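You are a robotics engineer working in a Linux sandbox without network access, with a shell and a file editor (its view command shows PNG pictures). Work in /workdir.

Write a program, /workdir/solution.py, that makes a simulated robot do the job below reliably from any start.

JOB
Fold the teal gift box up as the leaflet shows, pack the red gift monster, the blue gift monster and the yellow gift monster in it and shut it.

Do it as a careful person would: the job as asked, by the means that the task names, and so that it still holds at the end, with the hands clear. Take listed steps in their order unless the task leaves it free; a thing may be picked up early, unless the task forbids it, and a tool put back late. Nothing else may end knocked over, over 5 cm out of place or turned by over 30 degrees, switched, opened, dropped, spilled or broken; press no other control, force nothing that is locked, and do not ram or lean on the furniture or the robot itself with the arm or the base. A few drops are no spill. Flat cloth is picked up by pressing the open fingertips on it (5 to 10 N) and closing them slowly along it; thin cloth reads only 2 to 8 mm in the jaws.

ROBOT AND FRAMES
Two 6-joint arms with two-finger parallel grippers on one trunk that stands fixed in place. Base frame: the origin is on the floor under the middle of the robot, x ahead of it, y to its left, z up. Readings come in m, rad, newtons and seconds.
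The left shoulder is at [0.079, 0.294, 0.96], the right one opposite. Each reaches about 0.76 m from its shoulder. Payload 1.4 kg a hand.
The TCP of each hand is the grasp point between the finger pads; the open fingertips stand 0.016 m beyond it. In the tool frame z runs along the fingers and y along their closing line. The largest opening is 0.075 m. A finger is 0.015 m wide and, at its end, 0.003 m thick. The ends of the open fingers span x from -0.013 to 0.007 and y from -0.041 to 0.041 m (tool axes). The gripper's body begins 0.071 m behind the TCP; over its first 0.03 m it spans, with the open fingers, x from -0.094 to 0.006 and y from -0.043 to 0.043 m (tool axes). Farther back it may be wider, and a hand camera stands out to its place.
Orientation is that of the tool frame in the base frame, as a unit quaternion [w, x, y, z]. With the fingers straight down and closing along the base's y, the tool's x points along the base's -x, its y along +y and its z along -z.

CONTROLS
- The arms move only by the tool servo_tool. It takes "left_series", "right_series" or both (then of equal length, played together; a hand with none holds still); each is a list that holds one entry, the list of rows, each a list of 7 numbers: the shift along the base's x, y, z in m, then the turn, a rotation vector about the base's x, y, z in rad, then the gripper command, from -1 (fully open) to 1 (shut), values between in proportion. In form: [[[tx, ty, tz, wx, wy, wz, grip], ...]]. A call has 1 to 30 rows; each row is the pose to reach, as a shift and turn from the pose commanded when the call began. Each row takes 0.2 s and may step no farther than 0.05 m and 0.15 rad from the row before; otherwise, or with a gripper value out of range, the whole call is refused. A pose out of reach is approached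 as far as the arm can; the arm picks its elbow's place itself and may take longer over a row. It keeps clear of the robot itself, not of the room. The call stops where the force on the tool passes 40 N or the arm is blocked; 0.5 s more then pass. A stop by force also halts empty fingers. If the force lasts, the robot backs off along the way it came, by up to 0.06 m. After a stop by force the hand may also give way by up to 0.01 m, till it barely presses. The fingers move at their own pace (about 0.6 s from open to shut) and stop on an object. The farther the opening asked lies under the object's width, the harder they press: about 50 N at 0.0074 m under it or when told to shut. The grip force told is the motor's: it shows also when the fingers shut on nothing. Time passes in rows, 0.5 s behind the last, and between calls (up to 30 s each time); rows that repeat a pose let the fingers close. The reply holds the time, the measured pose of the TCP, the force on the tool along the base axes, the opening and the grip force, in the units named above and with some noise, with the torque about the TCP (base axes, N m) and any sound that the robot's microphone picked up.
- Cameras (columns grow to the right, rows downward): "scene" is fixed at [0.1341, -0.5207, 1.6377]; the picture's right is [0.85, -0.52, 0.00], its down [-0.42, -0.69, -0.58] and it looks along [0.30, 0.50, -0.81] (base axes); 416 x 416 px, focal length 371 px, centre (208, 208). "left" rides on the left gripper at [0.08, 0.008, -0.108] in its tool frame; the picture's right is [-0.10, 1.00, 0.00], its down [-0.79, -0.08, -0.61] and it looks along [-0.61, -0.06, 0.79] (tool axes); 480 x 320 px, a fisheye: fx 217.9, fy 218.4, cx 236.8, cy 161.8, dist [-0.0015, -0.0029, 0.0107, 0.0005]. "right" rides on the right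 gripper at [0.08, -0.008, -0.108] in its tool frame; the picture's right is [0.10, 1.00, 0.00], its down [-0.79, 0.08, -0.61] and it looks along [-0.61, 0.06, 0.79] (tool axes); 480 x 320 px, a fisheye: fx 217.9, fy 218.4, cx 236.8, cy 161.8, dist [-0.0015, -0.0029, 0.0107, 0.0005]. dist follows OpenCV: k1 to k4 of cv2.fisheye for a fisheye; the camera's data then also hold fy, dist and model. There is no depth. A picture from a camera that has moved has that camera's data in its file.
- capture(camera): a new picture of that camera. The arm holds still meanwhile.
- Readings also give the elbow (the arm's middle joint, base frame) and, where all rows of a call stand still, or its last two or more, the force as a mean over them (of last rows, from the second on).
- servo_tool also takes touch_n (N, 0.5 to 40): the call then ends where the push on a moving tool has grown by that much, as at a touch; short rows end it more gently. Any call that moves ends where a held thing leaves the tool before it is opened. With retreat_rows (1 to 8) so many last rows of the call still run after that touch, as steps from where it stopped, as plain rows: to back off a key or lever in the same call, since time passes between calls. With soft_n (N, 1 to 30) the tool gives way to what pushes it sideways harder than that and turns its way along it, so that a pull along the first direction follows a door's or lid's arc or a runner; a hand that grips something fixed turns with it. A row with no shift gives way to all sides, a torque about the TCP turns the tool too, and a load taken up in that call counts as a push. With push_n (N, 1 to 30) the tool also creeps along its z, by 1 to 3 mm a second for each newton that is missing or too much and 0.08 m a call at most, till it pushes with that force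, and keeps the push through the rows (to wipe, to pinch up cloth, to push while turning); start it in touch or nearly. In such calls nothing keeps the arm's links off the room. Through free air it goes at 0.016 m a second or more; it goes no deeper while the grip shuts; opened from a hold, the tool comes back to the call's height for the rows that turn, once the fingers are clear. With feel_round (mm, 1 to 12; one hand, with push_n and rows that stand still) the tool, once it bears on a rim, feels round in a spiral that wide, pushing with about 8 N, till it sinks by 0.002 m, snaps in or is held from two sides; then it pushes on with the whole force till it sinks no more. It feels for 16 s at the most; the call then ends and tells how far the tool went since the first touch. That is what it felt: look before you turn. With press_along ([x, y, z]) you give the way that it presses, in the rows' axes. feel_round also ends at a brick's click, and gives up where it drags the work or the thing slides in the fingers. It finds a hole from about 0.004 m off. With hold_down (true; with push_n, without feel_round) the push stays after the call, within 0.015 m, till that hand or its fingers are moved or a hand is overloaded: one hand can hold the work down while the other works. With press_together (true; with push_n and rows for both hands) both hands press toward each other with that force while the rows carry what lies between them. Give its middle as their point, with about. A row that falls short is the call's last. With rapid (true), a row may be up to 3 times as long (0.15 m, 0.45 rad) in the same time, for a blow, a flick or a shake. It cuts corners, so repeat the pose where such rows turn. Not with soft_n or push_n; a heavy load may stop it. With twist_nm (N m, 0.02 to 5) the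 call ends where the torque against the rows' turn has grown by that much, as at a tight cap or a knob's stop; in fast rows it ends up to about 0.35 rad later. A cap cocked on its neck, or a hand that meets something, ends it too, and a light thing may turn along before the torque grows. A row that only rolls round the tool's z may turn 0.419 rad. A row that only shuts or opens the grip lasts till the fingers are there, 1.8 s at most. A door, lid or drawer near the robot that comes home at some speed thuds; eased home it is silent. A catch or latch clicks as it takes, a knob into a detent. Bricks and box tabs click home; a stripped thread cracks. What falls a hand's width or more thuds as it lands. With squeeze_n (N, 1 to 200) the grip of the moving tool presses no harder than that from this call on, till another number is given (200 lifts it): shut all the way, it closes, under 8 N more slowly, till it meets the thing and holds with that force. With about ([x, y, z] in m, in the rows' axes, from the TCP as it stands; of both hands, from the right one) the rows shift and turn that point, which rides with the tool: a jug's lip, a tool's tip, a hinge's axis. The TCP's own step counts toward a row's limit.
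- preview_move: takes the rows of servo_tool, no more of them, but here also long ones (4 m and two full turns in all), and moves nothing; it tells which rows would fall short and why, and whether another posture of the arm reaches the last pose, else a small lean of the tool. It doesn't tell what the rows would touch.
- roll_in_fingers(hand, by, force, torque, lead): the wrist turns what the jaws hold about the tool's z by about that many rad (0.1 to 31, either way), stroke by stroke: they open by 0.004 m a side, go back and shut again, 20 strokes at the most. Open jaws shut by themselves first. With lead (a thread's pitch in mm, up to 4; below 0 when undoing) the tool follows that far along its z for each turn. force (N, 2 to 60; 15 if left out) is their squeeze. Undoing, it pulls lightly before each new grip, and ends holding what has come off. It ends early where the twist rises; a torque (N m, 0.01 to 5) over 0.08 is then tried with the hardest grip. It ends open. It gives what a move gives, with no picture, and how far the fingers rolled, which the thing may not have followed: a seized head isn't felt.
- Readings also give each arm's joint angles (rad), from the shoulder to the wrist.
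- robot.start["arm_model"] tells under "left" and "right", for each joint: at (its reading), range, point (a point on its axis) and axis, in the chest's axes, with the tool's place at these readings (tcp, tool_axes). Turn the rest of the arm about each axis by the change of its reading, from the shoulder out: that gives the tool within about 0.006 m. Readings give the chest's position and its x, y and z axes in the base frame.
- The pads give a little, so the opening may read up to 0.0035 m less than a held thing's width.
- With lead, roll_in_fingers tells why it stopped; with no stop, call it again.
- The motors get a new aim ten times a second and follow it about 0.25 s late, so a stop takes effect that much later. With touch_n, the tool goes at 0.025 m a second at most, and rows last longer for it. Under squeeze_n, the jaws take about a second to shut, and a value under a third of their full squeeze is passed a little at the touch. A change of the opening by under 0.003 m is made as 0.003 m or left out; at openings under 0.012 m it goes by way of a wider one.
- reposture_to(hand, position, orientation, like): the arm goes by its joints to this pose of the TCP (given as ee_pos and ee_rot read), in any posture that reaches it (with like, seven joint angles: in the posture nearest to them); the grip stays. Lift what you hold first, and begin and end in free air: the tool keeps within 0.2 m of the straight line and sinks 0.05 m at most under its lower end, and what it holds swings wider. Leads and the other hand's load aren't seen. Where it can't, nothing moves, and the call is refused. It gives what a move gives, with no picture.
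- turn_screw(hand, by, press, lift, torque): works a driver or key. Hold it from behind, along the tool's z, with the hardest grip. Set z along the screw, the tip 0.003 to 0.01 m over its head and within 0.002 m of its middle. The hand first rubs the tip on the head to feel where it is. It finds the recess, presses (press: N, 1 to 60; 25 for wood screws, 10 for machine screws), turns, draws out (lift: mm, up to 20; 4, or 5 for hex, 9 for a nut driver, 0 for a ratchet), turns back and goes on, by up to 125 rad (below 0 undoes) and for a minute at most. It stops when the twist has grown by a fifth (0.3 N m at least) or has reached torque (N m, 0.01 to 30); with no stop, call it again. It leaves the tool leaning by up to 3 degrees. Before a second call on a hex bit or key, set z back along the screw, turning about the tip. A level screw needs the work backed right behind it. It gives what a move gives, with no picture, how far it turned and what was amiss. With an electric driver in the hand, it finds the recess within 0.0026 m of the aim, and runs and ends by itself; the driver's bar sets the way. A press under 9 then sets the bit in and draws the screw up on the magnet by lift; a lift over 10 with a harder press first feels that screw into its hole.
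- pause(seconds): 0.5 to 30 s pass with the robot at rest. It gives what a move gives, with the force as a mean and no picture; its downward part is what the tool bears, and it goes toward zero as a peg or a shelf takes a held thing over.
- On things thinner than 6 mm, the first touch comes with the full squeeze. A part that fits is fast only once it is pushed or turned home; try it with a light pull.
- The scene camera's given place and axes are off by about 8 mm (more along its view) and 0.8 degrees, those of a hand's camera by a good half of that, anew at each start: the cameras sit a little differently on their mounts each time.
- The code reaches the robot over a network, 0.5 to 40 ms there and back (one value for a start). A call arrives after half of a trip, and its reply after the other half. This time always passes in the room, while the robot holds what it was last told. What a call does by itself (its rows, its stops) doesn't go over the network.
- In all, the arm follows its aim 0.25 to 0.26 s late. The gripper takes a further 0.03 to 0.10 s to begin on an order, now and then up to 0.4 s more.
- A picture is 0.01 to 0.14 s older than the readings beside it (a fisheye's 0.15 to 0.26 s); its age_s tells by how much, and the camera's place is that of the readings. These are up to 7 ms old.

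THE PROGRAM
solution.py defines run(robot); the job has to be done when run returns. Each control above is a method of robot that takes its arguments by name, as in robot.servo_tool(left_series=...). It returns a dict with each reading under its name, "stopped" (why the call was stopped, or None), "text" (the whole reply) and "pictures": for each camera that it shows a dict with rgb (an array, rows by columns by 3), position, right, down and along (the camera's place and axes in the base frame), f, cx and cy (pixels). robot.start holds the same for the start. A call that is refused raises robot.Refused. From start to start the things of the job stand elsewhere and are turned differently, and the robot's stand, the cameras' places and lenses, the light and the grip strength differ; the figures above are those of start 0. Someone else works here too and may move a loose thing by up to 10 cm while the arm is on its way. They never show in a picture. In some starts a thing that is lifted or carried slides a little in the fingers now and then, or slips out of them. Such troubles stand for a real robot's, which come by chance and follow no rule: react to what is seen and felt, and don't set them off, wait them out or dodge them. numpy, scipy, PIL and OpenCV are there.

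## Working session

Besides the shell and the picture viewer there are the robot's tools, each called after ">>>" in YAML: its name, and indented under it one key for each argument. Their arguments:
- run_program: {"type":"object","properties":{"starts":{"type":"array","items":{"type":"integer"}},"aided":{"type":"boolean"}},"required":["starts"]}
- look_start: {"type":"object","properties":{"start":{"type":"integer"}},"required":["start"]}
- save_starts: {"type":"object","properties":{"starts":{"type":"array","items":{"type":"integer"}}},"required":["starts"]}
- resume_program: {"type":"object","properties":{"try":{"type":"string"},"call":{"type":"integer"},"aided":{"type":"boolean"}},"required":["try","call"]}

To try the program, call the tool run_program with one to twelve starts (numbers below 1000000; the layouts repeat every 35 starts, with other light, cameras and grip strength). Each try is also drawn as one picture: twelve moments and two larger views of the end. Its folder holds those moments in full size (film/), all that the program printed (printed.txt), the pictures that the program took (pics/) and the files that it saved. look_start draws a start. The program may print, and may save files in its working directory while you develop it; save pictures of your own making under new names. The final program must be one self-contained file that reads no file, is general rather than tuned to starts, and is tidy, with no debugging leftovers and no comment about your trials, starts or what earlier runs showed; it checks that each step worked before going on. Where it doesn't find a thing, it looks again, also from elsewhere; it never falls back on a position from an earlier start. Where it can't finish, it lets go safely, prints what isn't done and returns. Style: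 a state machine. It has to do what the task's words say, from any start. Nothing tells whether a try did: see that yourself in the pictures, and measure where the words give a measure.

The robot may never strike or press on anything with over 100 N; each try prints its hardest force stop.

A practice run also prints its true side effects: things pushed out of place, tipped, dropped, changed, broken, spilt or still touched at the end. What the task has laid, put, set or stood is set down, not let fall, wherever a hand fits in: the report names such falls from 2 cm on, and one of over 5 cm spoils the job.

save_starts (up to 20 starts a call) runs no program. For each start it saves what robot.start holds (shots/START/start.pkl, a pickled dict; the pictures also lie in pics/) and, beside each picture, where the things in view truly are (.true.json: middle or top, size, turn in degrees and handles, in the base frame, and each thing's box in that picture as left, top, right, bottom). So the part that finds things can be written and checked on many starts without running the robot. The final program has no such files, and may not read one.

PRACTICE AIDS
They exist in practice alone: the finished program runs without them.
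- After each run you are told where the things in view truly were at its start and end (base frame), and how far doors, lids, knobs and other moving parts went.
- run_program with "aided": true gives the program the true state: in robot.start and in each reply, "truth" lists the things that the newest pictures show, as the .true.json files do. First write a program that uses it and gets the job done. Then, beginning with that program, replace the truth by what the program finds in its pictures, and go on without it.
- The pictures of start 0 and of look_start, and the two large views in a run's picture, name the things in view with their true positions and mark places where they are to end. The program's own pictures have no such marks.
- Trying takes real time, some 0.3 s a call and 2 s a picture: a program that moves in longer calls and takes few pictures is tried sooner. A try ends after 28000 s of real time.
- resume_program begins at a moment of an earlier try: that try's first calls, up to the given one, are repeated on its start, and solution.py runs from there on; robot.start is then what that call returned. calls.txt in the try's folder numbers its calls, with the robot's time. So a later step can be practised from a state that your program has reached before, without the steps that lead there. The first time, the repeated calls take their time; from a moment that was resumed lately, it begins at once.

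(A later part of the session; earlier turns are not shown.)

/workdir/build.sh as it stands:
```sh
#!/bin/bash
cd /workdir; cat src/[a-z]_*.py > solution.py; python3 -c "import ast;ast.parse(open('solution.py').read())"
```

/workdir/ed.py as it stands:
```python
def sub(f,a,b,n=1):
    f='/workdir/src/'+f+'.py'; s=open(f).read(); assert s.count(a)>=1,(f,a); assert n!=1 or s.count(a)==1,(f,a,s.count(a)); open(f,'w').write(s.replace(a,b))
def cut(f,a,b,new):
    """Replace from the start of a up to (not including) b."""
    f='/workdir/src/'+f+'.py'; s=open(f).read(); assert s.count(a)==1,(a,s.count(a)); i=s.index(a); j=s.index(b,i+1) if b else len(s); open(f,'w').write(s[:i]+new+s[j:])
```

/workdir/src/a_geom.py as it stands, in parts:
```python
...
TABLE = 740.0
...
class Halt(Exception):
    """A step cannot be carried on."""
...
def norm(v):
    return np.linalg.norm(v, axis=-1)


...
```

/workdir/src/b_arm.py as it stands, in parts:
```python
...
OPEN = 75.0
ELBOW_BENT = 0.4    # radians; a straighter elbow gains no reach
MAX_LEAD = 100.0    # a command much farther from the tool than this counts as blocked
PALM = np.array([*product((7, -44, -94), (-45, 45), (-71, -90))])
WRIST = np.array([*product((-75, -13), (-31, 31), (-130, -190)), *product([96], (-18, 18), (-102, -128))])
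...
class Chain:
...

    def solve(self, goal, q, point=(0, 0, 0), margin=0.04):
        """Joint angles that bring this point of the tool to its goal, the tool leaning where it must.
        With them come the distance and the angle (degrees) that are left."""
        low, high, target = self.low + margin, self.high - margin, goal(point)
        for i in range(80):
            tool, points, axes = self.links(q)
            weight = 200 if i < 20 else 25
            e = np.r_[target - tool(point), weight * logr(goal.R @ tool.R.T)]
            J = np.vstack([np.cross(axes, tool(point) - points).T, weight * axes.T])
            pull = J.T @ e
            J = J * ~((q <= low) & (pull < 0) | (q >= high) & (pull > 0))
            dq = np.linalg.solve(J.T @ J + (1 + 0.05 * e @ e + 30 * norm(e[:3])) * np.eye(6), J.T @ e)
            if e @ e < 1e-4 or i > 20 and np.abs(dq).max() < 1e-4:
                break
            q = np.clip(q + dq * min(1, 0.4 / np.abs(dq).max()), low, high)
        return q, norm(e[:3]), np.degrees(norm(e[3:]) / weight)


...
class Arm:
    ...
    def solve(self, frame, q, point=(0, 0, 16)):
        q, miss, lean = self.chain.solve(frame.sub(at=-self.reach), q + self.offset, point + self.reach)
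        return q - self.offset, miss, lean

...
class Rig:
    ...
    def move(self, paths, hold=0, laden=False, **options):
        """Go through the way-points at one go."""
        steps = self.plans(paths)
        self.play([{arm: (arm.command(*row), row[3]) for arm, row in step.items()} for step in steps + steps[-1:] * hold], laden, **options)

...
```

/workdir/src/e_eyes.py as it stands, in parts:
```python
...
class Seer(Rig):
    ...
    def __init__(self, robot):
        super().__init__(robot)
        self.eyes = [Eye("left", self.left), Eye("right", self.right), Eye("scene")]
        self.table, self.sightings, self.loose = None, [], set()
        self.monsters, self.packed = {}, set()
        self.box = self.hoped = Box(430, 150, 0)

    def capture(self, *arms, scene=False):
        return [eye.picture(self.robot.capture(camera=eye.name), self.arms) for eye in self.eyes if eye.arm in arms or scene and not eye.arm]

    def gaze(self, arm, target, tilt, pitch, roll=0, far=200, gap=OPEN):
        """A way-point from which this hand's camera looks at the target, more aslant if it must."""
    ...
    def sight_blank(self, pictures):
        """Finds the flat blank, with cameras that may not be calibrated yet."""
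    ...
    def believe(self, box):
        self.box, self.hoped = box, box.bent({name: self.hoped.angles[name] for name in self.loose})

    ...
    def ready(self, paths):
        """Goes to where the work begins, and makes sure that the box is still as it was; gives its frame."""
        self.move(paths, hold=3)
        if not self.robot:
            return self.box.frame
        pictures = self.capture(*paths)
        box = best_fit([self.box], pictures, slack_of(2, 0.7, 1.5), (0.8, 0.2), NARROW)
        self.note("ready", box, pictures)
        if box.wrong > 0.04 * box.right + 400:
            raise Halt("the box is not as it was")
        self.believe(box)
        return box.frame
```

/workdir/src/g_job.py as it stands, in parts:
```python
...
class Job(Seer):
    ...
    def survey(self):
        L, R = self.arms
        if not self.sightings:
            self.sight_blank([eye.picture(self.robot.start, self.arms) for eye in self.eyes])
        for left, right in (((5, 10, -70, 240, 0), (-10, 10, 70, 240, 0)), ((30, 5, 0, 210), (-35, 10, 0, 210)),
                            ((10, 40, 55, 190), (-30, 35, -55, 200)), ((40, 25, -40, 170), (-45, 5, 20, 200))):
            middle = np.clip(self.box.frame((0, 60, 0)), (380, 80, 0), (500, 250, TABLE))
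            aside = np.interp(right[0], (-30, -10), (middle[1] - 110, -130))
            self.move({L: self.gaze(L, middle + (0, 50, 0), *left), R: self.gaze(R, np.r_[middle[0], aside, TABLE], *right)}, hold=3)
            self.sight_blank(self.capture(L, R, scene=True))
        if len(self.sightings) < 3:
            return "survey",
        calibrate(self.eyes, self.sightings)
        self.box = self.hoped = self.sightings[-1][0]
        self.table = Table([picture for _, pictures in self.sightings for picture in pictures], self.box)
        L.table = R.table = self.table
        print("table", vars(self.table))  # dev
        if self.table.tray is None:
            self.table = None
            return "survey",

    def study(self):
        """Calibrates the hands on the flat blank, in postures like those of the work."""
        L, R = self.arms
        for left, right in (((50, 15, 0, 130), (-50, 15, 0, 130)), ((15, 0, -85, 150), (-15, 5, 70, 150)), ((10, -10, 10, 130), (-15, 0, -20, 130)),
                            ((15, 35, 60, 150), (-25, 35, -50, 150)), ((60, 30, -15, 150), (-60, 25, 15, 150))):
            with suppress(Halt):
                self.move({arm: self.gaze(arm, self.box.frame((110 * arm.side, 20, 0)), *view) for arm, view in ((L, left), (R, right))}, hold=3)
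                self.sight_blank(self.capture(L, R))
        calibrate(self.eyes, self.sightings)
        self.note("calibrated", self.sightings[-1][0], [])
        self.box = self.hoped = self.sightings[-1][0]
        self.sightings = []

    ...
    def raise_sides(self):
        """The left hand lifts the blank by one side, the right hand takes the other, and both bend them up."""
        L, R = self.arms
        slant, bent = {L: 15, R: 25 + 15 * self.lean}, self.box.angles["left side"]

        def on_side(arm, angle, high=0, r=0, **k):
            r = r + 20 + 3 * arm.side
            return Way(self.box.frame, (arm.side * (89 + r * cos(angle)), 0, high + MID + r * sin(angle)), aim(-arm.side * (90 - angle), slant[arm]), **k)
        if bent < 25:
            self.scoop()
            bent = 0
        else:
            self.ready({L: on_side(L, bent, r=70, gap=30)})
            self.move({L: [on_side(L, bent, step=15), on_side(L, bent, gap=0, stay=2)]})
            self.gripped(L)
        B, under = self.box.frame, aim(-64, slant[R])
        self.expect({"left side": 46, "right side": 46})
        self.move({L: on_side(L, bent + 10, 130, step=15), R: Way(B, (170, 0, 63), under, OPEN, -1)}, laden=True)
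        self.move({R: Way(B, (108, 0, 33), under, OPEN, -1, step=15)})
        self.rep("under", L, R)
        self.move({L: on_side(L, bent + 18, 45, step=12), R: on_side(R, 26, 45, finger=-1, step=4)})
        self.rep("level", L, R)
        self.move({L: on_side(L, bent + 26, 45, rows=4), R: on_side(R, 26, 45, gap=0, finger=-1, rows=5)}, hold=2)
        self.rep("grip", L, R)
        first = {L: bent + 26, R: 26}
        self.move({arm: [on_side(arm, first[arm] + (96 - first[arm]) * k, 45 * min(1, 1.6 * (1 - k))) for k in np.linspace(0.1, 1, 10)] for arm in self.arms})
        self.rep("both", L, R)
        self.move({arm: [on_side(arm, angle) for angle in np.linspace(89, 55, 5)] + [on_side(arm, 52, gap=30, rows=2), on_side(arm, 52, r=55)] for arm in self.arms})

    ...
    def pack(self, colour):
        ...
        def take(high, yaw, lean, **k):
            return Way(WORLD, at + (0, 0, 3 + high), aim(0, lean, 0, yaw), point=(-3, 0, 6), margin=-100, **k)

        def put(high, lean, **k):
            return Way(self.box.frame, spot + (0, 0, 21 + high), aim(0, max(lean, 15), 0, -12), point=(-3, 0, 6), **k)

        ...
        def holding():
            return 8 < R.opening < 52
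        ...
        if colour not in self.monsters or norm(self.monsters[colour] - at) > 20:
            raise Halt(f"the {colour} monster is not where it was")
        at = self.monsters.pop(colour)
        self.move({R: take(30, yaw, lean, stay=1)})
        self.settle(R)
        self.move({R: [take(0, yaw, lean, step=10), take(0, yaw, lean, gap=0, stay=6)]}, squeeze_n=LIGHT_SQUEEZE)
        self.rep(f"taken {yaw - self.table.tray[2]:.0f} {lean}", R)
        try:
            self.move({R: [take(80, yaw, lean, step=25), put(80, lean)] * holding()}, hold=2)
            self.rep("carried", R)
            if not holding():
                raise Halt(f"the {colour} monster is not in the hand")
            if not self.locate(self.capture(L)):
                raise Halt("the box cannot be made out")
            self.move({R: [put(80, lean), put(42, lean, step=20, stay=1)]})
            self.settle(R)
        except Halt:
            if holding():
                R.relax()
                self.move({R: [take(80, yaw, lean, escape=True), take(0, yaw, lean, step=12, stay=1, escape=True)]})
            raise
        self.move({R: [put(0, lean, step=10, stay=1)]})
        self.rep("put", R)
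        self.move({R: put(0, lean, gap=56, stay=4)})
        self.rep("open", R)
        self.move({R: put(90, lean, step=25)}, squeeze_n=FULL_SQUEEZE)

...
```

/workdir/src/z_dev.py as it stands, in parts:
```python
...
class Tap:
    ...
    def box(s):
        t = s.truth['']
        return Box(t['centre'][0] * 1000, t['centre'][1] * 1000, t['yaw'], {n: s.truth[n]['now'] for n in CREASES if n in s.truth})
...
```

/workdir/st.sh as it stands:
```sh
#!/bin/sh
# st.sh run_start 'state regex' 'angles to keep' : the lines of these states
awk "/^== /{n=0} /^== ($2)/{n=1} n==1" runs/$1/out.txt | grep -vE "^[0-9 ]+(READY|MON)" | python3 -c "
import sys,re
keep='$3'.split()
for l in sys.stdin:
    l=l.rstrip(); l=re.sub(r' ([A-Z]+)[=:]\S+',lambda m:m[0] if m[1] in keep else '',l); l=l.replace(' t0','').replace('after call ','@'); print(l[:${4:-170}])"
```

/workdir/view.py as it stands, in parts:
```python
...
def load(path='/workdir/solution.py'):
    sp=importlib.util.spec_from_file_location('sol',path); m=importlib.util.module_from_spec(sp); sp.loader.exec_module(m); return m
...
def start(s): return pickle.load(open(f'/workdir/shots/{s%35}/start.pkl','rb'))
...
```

```bash
cd /workdir; for s in 50 51 54 52; do echo "## $s"; ./st.sh 089_start$s "raise_sides" "LS RS" 220 | grep -E "==|under|level|grip|both|ODD|HALT|LOOK"; done; cat tmp/jt.py
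```

```text
## 50
== raise_sides @49 t=95.9
   ODD 55 stopped in row 8 (left hand): the arm was blocked (hand on something outside); the commanded pose is now the measured one
   HALT 55 the move was cut short (stopped in row 8 (left hand): the arm was blocked (hand on something outside); the commanded pose is now the measured one)
 63 LOOK [-5.2 16.3  2.3] 136490 0  | box [409  71 742] -62
== raise_sides @63 t=113.6
   ODD 69 stopped in row 8 (left hand): the arm was blocked (hand on something outside); the commanded pose is now the measured one
   HALT 69 the move was cut short (stopped in row 8 (left hand): the arm was blocked (hand on something outside); the commanded pose is now the measured one)
 77 LOOK [-5.5 17.1  2.3] 136456 0  | box [410  71 742] -62
== raise_sides @95 t=176.1
107 grip: L tip(-100 -1 49) err(-1 3 -3) F(-1 -0 1) g2.2 | box [401 133 762] -67 t13 LS=13 RS=13
111 under: L tip(-105 -5 129) err(1 -5 -5) F(-0 2 3) g2.2 R tip(93 -5 60) err(2 -5 -7) F(-1 2 0) g75.0 | box [396 135 845] -68 t13 LS=-3
112 level: L tip(-105 1 57) err(-0 1 5) F(2 0 -2) g2.2 R tip(96 -4 82) err(3 -4 -8) F(-1 1 1) g75.0 | box [401 137 794] -67 t2 LS=18 RS=3
113 grip: L tip(-104 -5 54) err(0 -5 -0) F(0 -0 -1) g2.2 R tip(104 -7 52) err(-6 -7 -4) F(2 1 1) g2.2 | box [398 135 787] -67 t2 LS=25 RS=25
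   ODD 114 stopped in row 11 (left hand): the arm was blocked (arm near the other arm); the commanded pose is now the measured one
   HALT 114 the move was cut short (stopped in row 11 (left hand): the arm was blocked (arm near the other arm); the commanded pose is now the measured one)
122 LOOK [-8.8 19.5  2.9] 138105 0 LS:47/41 | box [401 127 742] -67 LS=41 RS=43
## 51
== raise_sides @58 t=90.6
 70 grip: L tip(-104 -2 46) err(-4 1 -4) F(2 0 -0) g2.2 | box [408 129 760] -95 t12 LS=15 RS=12
 74 under: L tip(-105 -2 129) err(0 -2 -5) F(-1 -1 2) g2.0 R tip(92 -1 64) err(0 -1 -3) F(1 -0 1) g75.0 | box [404 127 846] -97 t13
 75 level: L tip(-103 -7 53) err(3 -7 1) F(1 1 -2) g2.2 R tip(98 -3 81) err(4 -3 -8) F(0 -0 1) g75.0 | box [402 125 792] -95 t3 LS=18 RS=3
 76 grip: L tip(-100 -3 55) err(4 -3 1) F(-1 -1 -1) g2.2 R tip(108 -7 54) err(-2 -7 -2) F(4 -1 2) g2.2 | box [404 122 788] -95 t1 LS=23 RS=27
   ODD 77 {'left hand out of reach, approached as far as the arm can': 'row 11 (row 11: the arm would meet the other arm; short by 0.003 m and 0.035 rad)'}
   HALT 77 the move was cut short (left hand out of reach, approached as far as the arm can)
   ODD 79 {'right hand out of reach, approached as far as the arm can': 'row 1 (row 1: the arm would meet the other arm; short by 0.02 m and 0.017 rad)'}
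   ODD 80 {'right hand out of reach, approached as far as the arm can': 'row 1 (row 1: the arm would meet the other arm; short by 0.029 m and 0.017 rad)'}
 85 LOOK [-10.4   4.2  -0.5] 130773 78 LS:49/45 | box [408 127 742] -95 LS=45 RS=45
## 54
== raise_sides @49 t=91.9
 61 grip: L tip(-97 -0 49) err(-1 4 -2) F(0 -0 1) g2.1 | box [416 151 763] -60 t14 LS=13 RS=13
 65 under: L tip(-106 -5 128) err(0 -5 -6) F(-1 1 2) g2.1 R tip(91 -5 60) err(0 -4 -7) F(-1 2 0) g74.6 | box [408 154 846] -61 t13 LS=-3
 66 level: L tip(-107 1 53) err(-2 1 1) F(4 0 -2) g2.1 R tip(98 -1 81) err(4 -1 -9) F(-1 -0 1) g74.9 | box [414 158 791] -60 t2 LS=18 RS=3
 67 grip: L tip(-106 -4 53) err(-2 -4 -1) F(2 0 -1) g2.1 R tip(106 -4 50) err(-3 -4 -6) F(1 0 0) g2.1 | box [411 156 785] -60 t2 LS=24 RS=27
   ODD 68 {'right hand out of reach, approached as far as the arm can': 'row 11 (row 11: the arm would meet the other arm; short by 0.004 m and 0.07 rad)'}
   HALT 68 the move was cut short (right hand out of reach, approached as far as the arm can)
 76 LOOK [ 3.8 -8.2 -0.7] 138714 0 LS:49/45 | box [419 152 742] -60 LS=45 RS=46
## 52
== raise_sides @31 t=41.6
 43 grip: L tip(-101 -3 46) err(-4 2 -4) F(2 -0 -0) g2.1 | box [430 101 761] -87 t12 LS=14 RS=12
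 47 under: L tip(-104 -3 129) err(2 -3 -5) F(-1 0 1) g2.1 R tip(93 -3 63) err(2 -3 -3) F(-1 1 0) g75.0 | box [426 101 845] -88 t14 LS=-3
 48 level: L tip(-105 -5 55) err(0 -5 3) F(2 2 -2) g2.1 R tip(96 -3 83) err(3 -3 -7) F(-0 -0 0) g75.0 | box [425 101 796] -87 t3 LS=17 RS=3
 49 grip: L tip(-102 -4 55) err(2 -4 1) F(0 0 -1) g2.1 R tip(107 -7 52) err(-3 -7 -4) F(2 -0 1) g2.1 | box [426  99 788] -87 t1 LS=24 RS=27
 50 both: L tip(-86 2 17) err(1 2 -2) F(-0 -1 3) g2.1 R tip(89 -1 16) err(2 -1 -8) F(1 -1 7) g2.1 | box [433 100 742] -88 LS=95 RS=95
 54 LOOK [-0.6  3.8  0.7] 124078 0 LS:52/47 | box [426  97 742] -88 LS=47 RS=47
import pickle,numpy as np,sys
sys.path.insert(0,'/workdir'); import solution as S
np.set_printoptions(precision=0,suppress=True,linewidth=200)
for spec in sys.argv[1:]:
    run,arm,a,b=spec.split(':'); arms={'l':['left'],'r':['right'],'b':['left','right']}[arm]
    for e in pickle.load(open(f'/workdir/runs/{run}/log.pkl','rb')):
        r=e['r']
        if int(a)<=e['n']<=int(b) and e['call']!='capture':
            print(e['n'],*[f"{x[0]} {np.degrees(np.array(r[x+'_joint angles']))[S.JOINTS]} goal{np.degrees(e['arms'][x]['goal'])} at{np.array(r[x+'_ee_pos'])*1000} F{np.array(r[x+'_wrist_force'])}" for x in arms])
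```

```bash
cd /workdir; python3 tmp/jt.py 089_start50:l:52:56 089_start50:l:98:107 089_start54:l:53:61 089_start55:l:75:83| cut -c1-170; python3 -c "
import pickle,numpy as np
s=pickle.load(open('shots/0/start.pkl','rb')); print(np.degrees(s['arm_model']['left']['range']).round())"; ./st.sh 089_start50 "raise_sides" "LS" 200 | head -8
```

```text
53 l [ 19.  36. 113.  28.  83.  38.] goal[ 19.  36. 114.  27.  84.  37.] at[358. 150. 758.] F[-6.  6.  4.]
54 l [ 19.  33. 113.  31.  83.  38.] goal[ 19.  32. 113.  31.  84.  38.] at[359. 149. 776.] F[-4.  6. -2.]
55 l [ 35.  17. 144. -10. 114.  50.] goal[ 36.  16. 144. -10. 115.  50.] at[346. 142. 776.] F[ 0. -0. -1.]
56 l [ 35.  17. 144. -10. 114.  50.] goal[ 35.  17. 144. -10. 114.  50.] at[346. 143. 776.] F[-0.  0. -0.]
99 l [  8.  34. 117.  29.  83.  22.] goal[  8.  34. 117.  27.  84.  22.] at[355. 223. 757.] F[-4.  5. 10.]
100 l [  8.  30. 117.  30.  83.  22.] goal[  8.  30. 117.  31.  84.  22.] at[356. 221. 776.] F[-0.  5. -1.]
101 l [ 20.  10. 155. -21. 104.  32.] goal[ 20.  10. 155. -21. 105.  31.] at[346. 214. 783.] F[-1.  5. -2.]
102 l [ 17.   9. 158. -26. 103.  43.] goal[ 17.   8. 158. -25. 104.  43.] at[352. 218. 788.] F[ 0.  4. -2.]
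103 l [  6.   9. 168. -46.  86.  43.] goal[  5.   9. 168. -47.  86.  43.] at[347. 229. 800.] F[-2.  3.  1.]
104 l [ -9.  22. 172. -67.  62.  43.] goal[-10.  22. 171. -68.  61.  43.] at[339. 241. 804.] F[-1.  1.  1.]
105 l [-16.  31. 168. -71.  49.  42.] goal[-16.  31. 168. -73.  47.  43.] at[341. 242. 799.] F[-1.  0.  1.]
106 l [-19.  32. 155. -48.  33.  33.] goal[-19.  33. 155. -46.  31.  32.] at[353. 241. 798.] F[-1.  0.  2.]
107 l [-19.  33. 154. -46.  32.  32.] goal[-19.  33. 155. -46.  31.  32.] at[349. 238. 797.] F[ 0. -0.  1.]
53 l [  5.  37. 111.  36.  83.  26.] goal[  5.  37. 112.  34.  83.  25.] at[355. 234. 759.] F[-6.  5.  6.]
54 l [  5.  34. 111.  39.  83.  26.] goal[  5.  33. 112.  39.  83.  26.] at[356. 233. 780.] F[-3.  8. -2.]
55 l [ 18.  15. 148. -11. 107.  36.] goal[ 19.  15. 149. -11. 108.  36.] at[348. 229. 768.] F[-1.  5. -1.]
56 l [ 16.  13. 152. -16. 107.  47.] goal[ 16.  13. 152. -16. 107.  48.] at[354. 232. 772.] F[-0.  5. -1.]
57 l [  7.  12. 164. -38.  93.  49.] goal[  7.  13. 163. -39.  92.  49.] at[351. 239. 780.] F[-2.  3.  2.]
58 l [ -5.  28. 171. -71.  72.  51.] goal[ -6.  28. 171. -72.  72.  51.] at[342. 241. 783.] F[-0.  2.  1.]
59 l [-13.  34. 167. -73.  57.  50.] goal[-13.  34. 167. -74.  56.  50.] at[353. 244. 784.] F[-0.  0.  2.]
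60 l [-18.  36. 155. -56.  39.  43.] goal[-18.  36. 156. -55.  37.  43.] at[364. 243. 788.] F[-0.  0.  1.]
61 l [-18.  36. 155. -54.  38.  43.] goal[-18.  36. 156. -55.  37.  43.] at[360. 241. 787.] F[0. 0. 1.]
75 l [ 8. 54. 78. 54. 86. -3.] goal[ 9. 54. 78. 53. 85. -3.] at[438. 236. 759.] F[1. 7. 9.]
76 l [ 8. 51. 79. 56. 85. -3.] goal[ 8. 51. 79. 56. 85. -4.] at[435. 230. 778.] F[ 4.  5. -1.]
77 l [  7.  26. 132. -10.  81.  -1.] goal[  6.  26. 132. -10.  81.  -1.] at[427. 231. 769.] F[ 3.  6. -1.]
78 l [  4.  26. 132. -12.  78.  12.] goal[  3.  26. 132. -12.  79.  12.] at[435. 231. 775.] F[ 2.  5. -2.]
79 l [ -5.  28. 132. -15.  60.  16.] goal[ -5.  28. 132. -15.  60.  16.] at[436. 239. 784.] F[-1.  2.  1.]
80 l [-13.  35. 129. -16.  41.  18.] goal[-13.  34. 128. -16.  41.  18.] at[436. 247. 791.] F[-2.  1.  1.]
81 l [-14.  41. 118.  -2.  32.  12.] goal[-15.  41. 118.  -0.  31.  11.] at[442. 247. 792.] F[-2.  0.  1.]
82 l [-14.  54.  93.  37.  26. -10.] goal[-14.  54.  93.  40.  25. -11.] at[448. 246. 791.] F[-2. -2.  0.]
83 l [-14.  55.  92.  40.  25. -11.] goal[-14.  54.  93.  40.  25. -11.] at[444. 247. 794.] F[-1.  3.  0.]
[[-148.  173.]
 [ -88.  118.]
 [   0.    0.]
 [   2.  175.]
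 [ -88.   88.]
 [   2.  178.]
 [-118.  118.]]
== raise_sides @49 t=95.9
 53 push: L tip(-101 -6 8) err(1 -1 4) F(8 0 -4) g75.0 R tip(117 3 2) err(-3 -3 -1) F(0 0 -18) g0.0 | box [409  71 742] -62
 54 scoop [-136.    5.   21.]: L tip(-100 -6 25) err(1 1 -4) F(6 -0 1) g75.0 | box [409  70 747] -62 t4
   ODD 55 stopped in row 8 (left hand): the arm was blocked (hand on something outside); the commanded pose is now the measured one
   HALT 55 the move was cut short (stopped in row 8 (left hand): the arm was blocked (hand on something outside); the commanded pose is now the measured one)
 63 LOOK [-5.2 16.3  2.3] 136490 0  | box [409  71 742] -62
== raise_sides @63 t=113.6
 67 push: L tip(-102 -7 8) err(0 -2 4) F(7 0 -3) g75.0 R tip(120 -2 2) err(-0 -7 -1) F(-1 1 -20) g0.0 | box [410  71 742] -62
```

```bash
cd /workdir; cp -r src old/src_089; cat > tmp/e1.py <<'EOF'
import sys; sys.path.insert(0,'/workdir')
from ed import *
sub('b_arm','''ELBOW_BENT = 0.4    # radians; a straighter elbow gains no reach
''','''ELBOW_BENT = 0.4    # radians; a straighter elbow gains no reach
LEEWAY = np.array([0.04, 0.04, 0.24, 0.04, 0.04, 0.04])    # radians that planned poses keep from the joints' ends
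''')
sub('b_arm','def solve(self, goal, q, point=(0, 0, 0), margin=0.04):','def solve(self, goal, q, point=(0, 0, 0)):')
sub('b_arm','low, high, target = self.low + margin, self.high - margin, goal(point)','low, high, target = self.low + LEEWAY, self.high - 0.04, goal(point)')
cut('e_eyes','''        if box.wrong > 0.04 * box.right + 400:
            raise Halt("the box is not as it was")''',None,'''        doubted, self.doubted = self.doubted, np.inf
        if box.wrong < 0.04 * box.right + 400:
            self.believe(box)
        elif norm((self.box.place - doubted) * (1, 1, 3)) > 10:    # unless a look from the lookouts has just borne this place out
            self.doubted = self.box.place
            raise Halt("the box is not as it was")
        return self.box.frame
''')
sub('e_eyes','self.monsters, self.packed = {}, set()','self.monsters, self.packed, self.doubted = {}, set(), np.inf')
sub('g_job','''            self.move({L: self.gaze(L, middle + (0, 50, 0), *left), R: self.gaze(R, np.r_[middle[0], aside, TABLE], *right)}, hold=3)
            self.sight_blank(self.capture(L, R, scene=True))
''','''            with suppress(Halt):
                self.move({L: self.gaze(L, middle + (0, 50, 0), *left), R: self.gaze(R, np.r_[middle[0], aside, TABLE], *right)}, hold=3)
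                self.sight_blank(self.capture(L, R, scene=True))
''')
sub('g_job','''first[arm] + (96 - first[arm]) * k, 45 * min(1, 1.6 * (1 - k))) for k in np.linspace(0.1, 1, 10)] for arm in self.arms})''',
 '''first[arm] + (89 - first[arm]) * k, 45 * min(1, 1.6 * (1 - k))) for k in np.linspace(0.1, 1, 10)] for arm in self.arms}, hold=6)''')
sub('g_job','for angle in np.linspace(89, 55, 5)] + [on_side(arm, 52, gap=30, rows=2), on_side(arm, 52, r=55)]','for angle in np.linspace(82, 54, 5)] + [on_side(arm, 50, gap=30, rows=2), on_side(arm, 50, r=55)]')
sub('g_job','[take(80, yaw, lean, step=25), put(80, lean)] * holding()','[take(80, yaw, lean, step=25, slack=30), put(80, lean)] * holding()')
sub('g_job','[take(80, yaw, lean, escape=True), take(0,','[take(80, yaw, lean, slack=30, escape=True), take(0,')
EOF
python3 tmp/e1.py && sh build.sh && cat tmp/t.py tmp/pk.py; grep -n "LEEWAY\|leeway" src/*.py | head -20
```

```text
import sys,time; sys.path.insert(0,'/workdir')
from dry import *
from collections import Counter
E9={f'{h} {e} ear':92 for h in ('left','right') for e in ('front','back')}|{'left side':88,'right side':88}
F9=E9|{'front wall':90,'wall top':82,'inner wall':97}; W9=F9|{'left lid wing':94,'right lid wing':94}
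def mk(n,ang,lat):
    j=S.Job(Fake(n)); j.robot=None; j.table=j.left.table=j.right.table=table_of(n); j.latched=lat; j.tucked=frozenset((h,e) for h in ("left","right") for e in ("front","back") if ang); j.box=j.hoped=S.Box(400,150,-85,ang); j.to_lookout(j.LOOKOUTS[0]); return j
if __name__=='__main__':
  for n in map(int,sys.argv[1:]):
    out=[]
    for ang,lat in (({},False),(E9,False),(F9,True),(F9|{'left lid wing':94},True),(W9,True)):
        j=mk(n,ang,lat); t=time.time(); S.WHY.clear()
        try: p=j.best_place().round().astype(int).tolist()
        except S.Halt: p=Counter((s,w[:30]) for s,w in S.WHY).most_common(3)
        out.append(f'{p} {time.time()-t:.0f}s')
    print(n,j.table.edge.__round__(),*out,flush=True)
"""which grip would be chosen for each monster of each layout, and on a grid"""
import sys,time; sys.path.insert(0,'/workdir')
from t import *
class Got(Exception): pass
def grip(j,at,others):
    j=j.twin(); j.robot=type('R',(),{'Refused':Exception})(); j.monsters={c:o for c,o in zip(('blue','yellow'),others)}; j.packed=set()
    j.find=lambda c: at
    j.move=lambda *a,**k: None
    def fa(ways,ch):
        r=S.Job.first_able(ways,ch); raise Got(r[1:])
    j.first_able=fa
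    try: j.pack('red')
    except Got as g: y,l=g.args[0]; return f'{S.wrap(y-j.table.tray[2]):.0f}/{l}'
    except S.Halt as e: return 'NONE'
for n in range(35):
    j=mk(n,W9|{'back wall':30,'lid flap':60},True); j.box=j.hoped=j.box.moved((410,55,-5)); j.to_lookout(j.LOOKOUTS[0]); M=layout(n)['M']; t=time.time()
    print(n,*[f"{m[:2].round().astype(int).tolist()} {grip(j,m,np.delete(M,i,0))}" for i,m in enumerate(M)],f'{time.time()-t:.0f}s',flush=True)
src/b_arm.py:9:LEEWAY = np.array([0.04, 0.04, 0.24, 0.04, 0.04, 0.04])    # radians that planned poses keep from the joints' ends
src/b_arm.py:58:        low, high, target = self.low + LEEWAY, self.high - 0.04, goal(point)
src/g_job.py:47:        self.stage, self.goal, self.leeway, self.lean = None, None, 0, 0
src/g_job.py:171:            self.stage, self.goal, self.leeway = stage_of(step), self.best_place(), 33
src/g_job.py:174:            self.goal, self.leeway = self.best_place(elsewhere=True), 25
src/g_job.py:176:        if np.hypot(norm(off[:2]), 3 * wrap(off[2])) < self.leeway or self.box.angles["back wall"] + self.box.angles["lid"] > 70:
src/g_job.py:179:                self.lean, self.leeway = twin.lean, max(self.leeway, 55)
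src/g_job.py:182:        self.leeway += 2
```

```bash
cd /workdir; sed -i 's/^LEEWAY = /JOINT_ROOM = /; s/self.low + LEEWAY/self.low + JOINT_ROOM/' src/b_arm.py; sh build.sh; cd tmp; (timeout 560 python3 t.py $(seq 0 2 34) > t_a.txt 2>&1 &  timeout 560 python3 t.py $(seq 1 2 33) > t_b.txt 2>&1; wait); sort -n t_a.txt t_b.txt | cut -c1-200
```

```text
0 335 [443, 190, -93] 46s [473, 130, -84] 14s [385, 125, -80] 1s [370, 175, -90] 9s [460, 100, -10] 17s
1 166 [398, 130, -83] 5s [398, 130, -84] 2s [340, 125, -90] 1s [340, 130, -90] 1s [400, 55, -10] 5s
2 155 [398, 130, -93] 6s [398, 130, -94] 2s [340, 125, -90] 1s [340, 130, -90] 1s [400, 55, -10] 8s
3 190 [428, 130, -83] 5s [428, 130, -84] 2s [340, 125, -90] 1s [325, 130, -90] 3s [400, 55, -10] 8s
4 185 [413, 130, -83] 5s [413, 130, -84] 2s [340, 125, -90] 1s [340, 130, -90] 1s [400, 55, -10] 8s
5 190 [398, 160, -83] 24s [428, 130, -84] 2s [340, 125, -90] 1s [325, 130, -70] 8s [415, 85, 0] 6s
6 250 [428, 130, -83] 5s [428, 130, -84] 2s [340, 125, -90] 1s [340, 130, -90] 1s [400, 55, -10] 8s
7 325 [428, 130, -73] 16s [458, 100, -84] 11s [370, 125, -90] 3s [400, 100, -80] 20s [430, 70, 0] 8s
8 190 [428, 130, -83] 5s [428, 130, -84] 2s [340, 125, -90] 1s [340, 130, -80] 4s [415, 70, 0] 8s
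9 155 [398, 160, -93] 6s [398, 130, -94] 2s [340, 125, -90] 1s [340, 130, -90] 1s [400, 55, -10] 8s
10 190 [428, 130, -83] 5s [428, 130, -84] 2s [340, 125, -90] 1s [340, 130, -90] 1s [400, 55, -10] 8s
11 190 [428, 130, -83] 5s [428, 130, -84] 1s [340, 125, -90] 1s [340, 130, -90] 1s [400, 55, -10] 8s
12 190 [428, 130, -73] 17s [428, 130, -84] 2s [340, 125, -90] 1s [325, 130, -70] 8s [415, 70, 0] 7s
13 190 [428, 130, -83] 5s [428, 130, -84] 2s [340, 125, -90] 1s [340, 130, -90] 1s [400, 55, -10] 7s
14 190 [428, 130, -83] 4s [428, 130, -84] 1s [340, 125, -90] 1s [340, 130, -80] 3s [400, 55, -10] 7s
15 180 [413, 130, -83] 5s [413, 130, -84] 2s [340, 125, -90] 1s [340, 130, -90] 1s [400, 55, -10] 8s
16 184 [413, 130, -83] 4s [413, 130, -84] 1s [340, 125, -90] 1s [340, 130, -90] 1s [400, 55, -10] 7s
17 250 [428, 130, -83] 4s [428, 130, -84] 1s [340, 125, -90] 1s [340, 130, -80] 4s [400, 55, -10] 7s
18 190 [368, 235, -83] 36s [383, 175, -74] 9s [325, 155, -70] 2s [280, 190, -80] 14s [400, 130, -10] 4s
19 190 [398, 145, -63] 50s [413, 130, -74] 3s [340, 125, -80] 1s [310, 175, -90] 6s [415, 85, 0] 3s
20 190 [428, 130, -83] 4s [428, 130, -84] 2s [340, 125, -90] 1s [340, 130, -90] 1s [400, 55, -10] 8s
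21 189 [413, 145, -93] 5s [428, 130, -84] 1s [340, 125, -90] 1s [340, 130, -80] 3s [415, 85, 0] 7s
22 172 [413, 130, -83] 5s [413, 130, -84] 2s [340, 125, -90] 1s [340, 130, -90] 1s [400, 55, -10] 8s
23 240 [428, 130, -83] 4s [428, 130, -84] 1s [340, 125, -90] 1s [340, 130, -90] 1s [400, 55, -10] 7s
24 134 [368, 85, -93] 9s [383, 130, -94] 22s [340, 125, -90] 1s [340, 130, -90] 1s [400, 55, -10] 8s
25 179 [413, 130, -83] 5s [413, 130, -84] 2s [340, 125, -90] 1s [340, 130, -90] 1s [415, 70, 0] 6s
26 110 [368, 130, -93] 13s [383, 130, -94] 32s [340, 125, -90] 1s [340, 130, -90] 1s [400, 55, -10] 8s
27 250 [398, 160, -83] 11s [428, 130, -84] 2s [340, 125, -90] 1s [340, 130, -70] 8s [415, 85, 0] 3s
28 163 [383, 190, -83] 20s [398, 160, -84] 2s [340, 155, -80] 1s [295, 115, -60] 12s [430, 130, 0] 33s
29 190 [428, 130, -83] 5s [428, 130, -84] 2s [340, 125, -90] 1s [325, 130, -90] 3s [400, 55, -10] 8s
30 176 [413, 130, -83] 4s [413, 130, -84] 1s [340, 125, -90] 1s [340, 130, -90] 1s [400, 40, -10] 10s
31 190 [428, 130, -73] 5s [413, 145, -84] 5s [340, 125, -90] 1s [340, 130, -90] 1s [400, 55, -10] 8s
32 190 [413, 220, -83] 11s [428, 145, -104] 2s [355, 170, -100] 1s [340, 175, -90] 1s [445, 55, 0] 3s
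33 240 [428, 130, -83] 5s [428, 130, -84] 2s [340, 125, -90] 1s [340, 130, -90] 1s [400, 55, -10] 6s
34 176 [413, 130, -83] 4s [413, 130, -84] 1s [340, 125, -90] 1s [340, 130, -90] 1s [400, 55, -10] 7s
```

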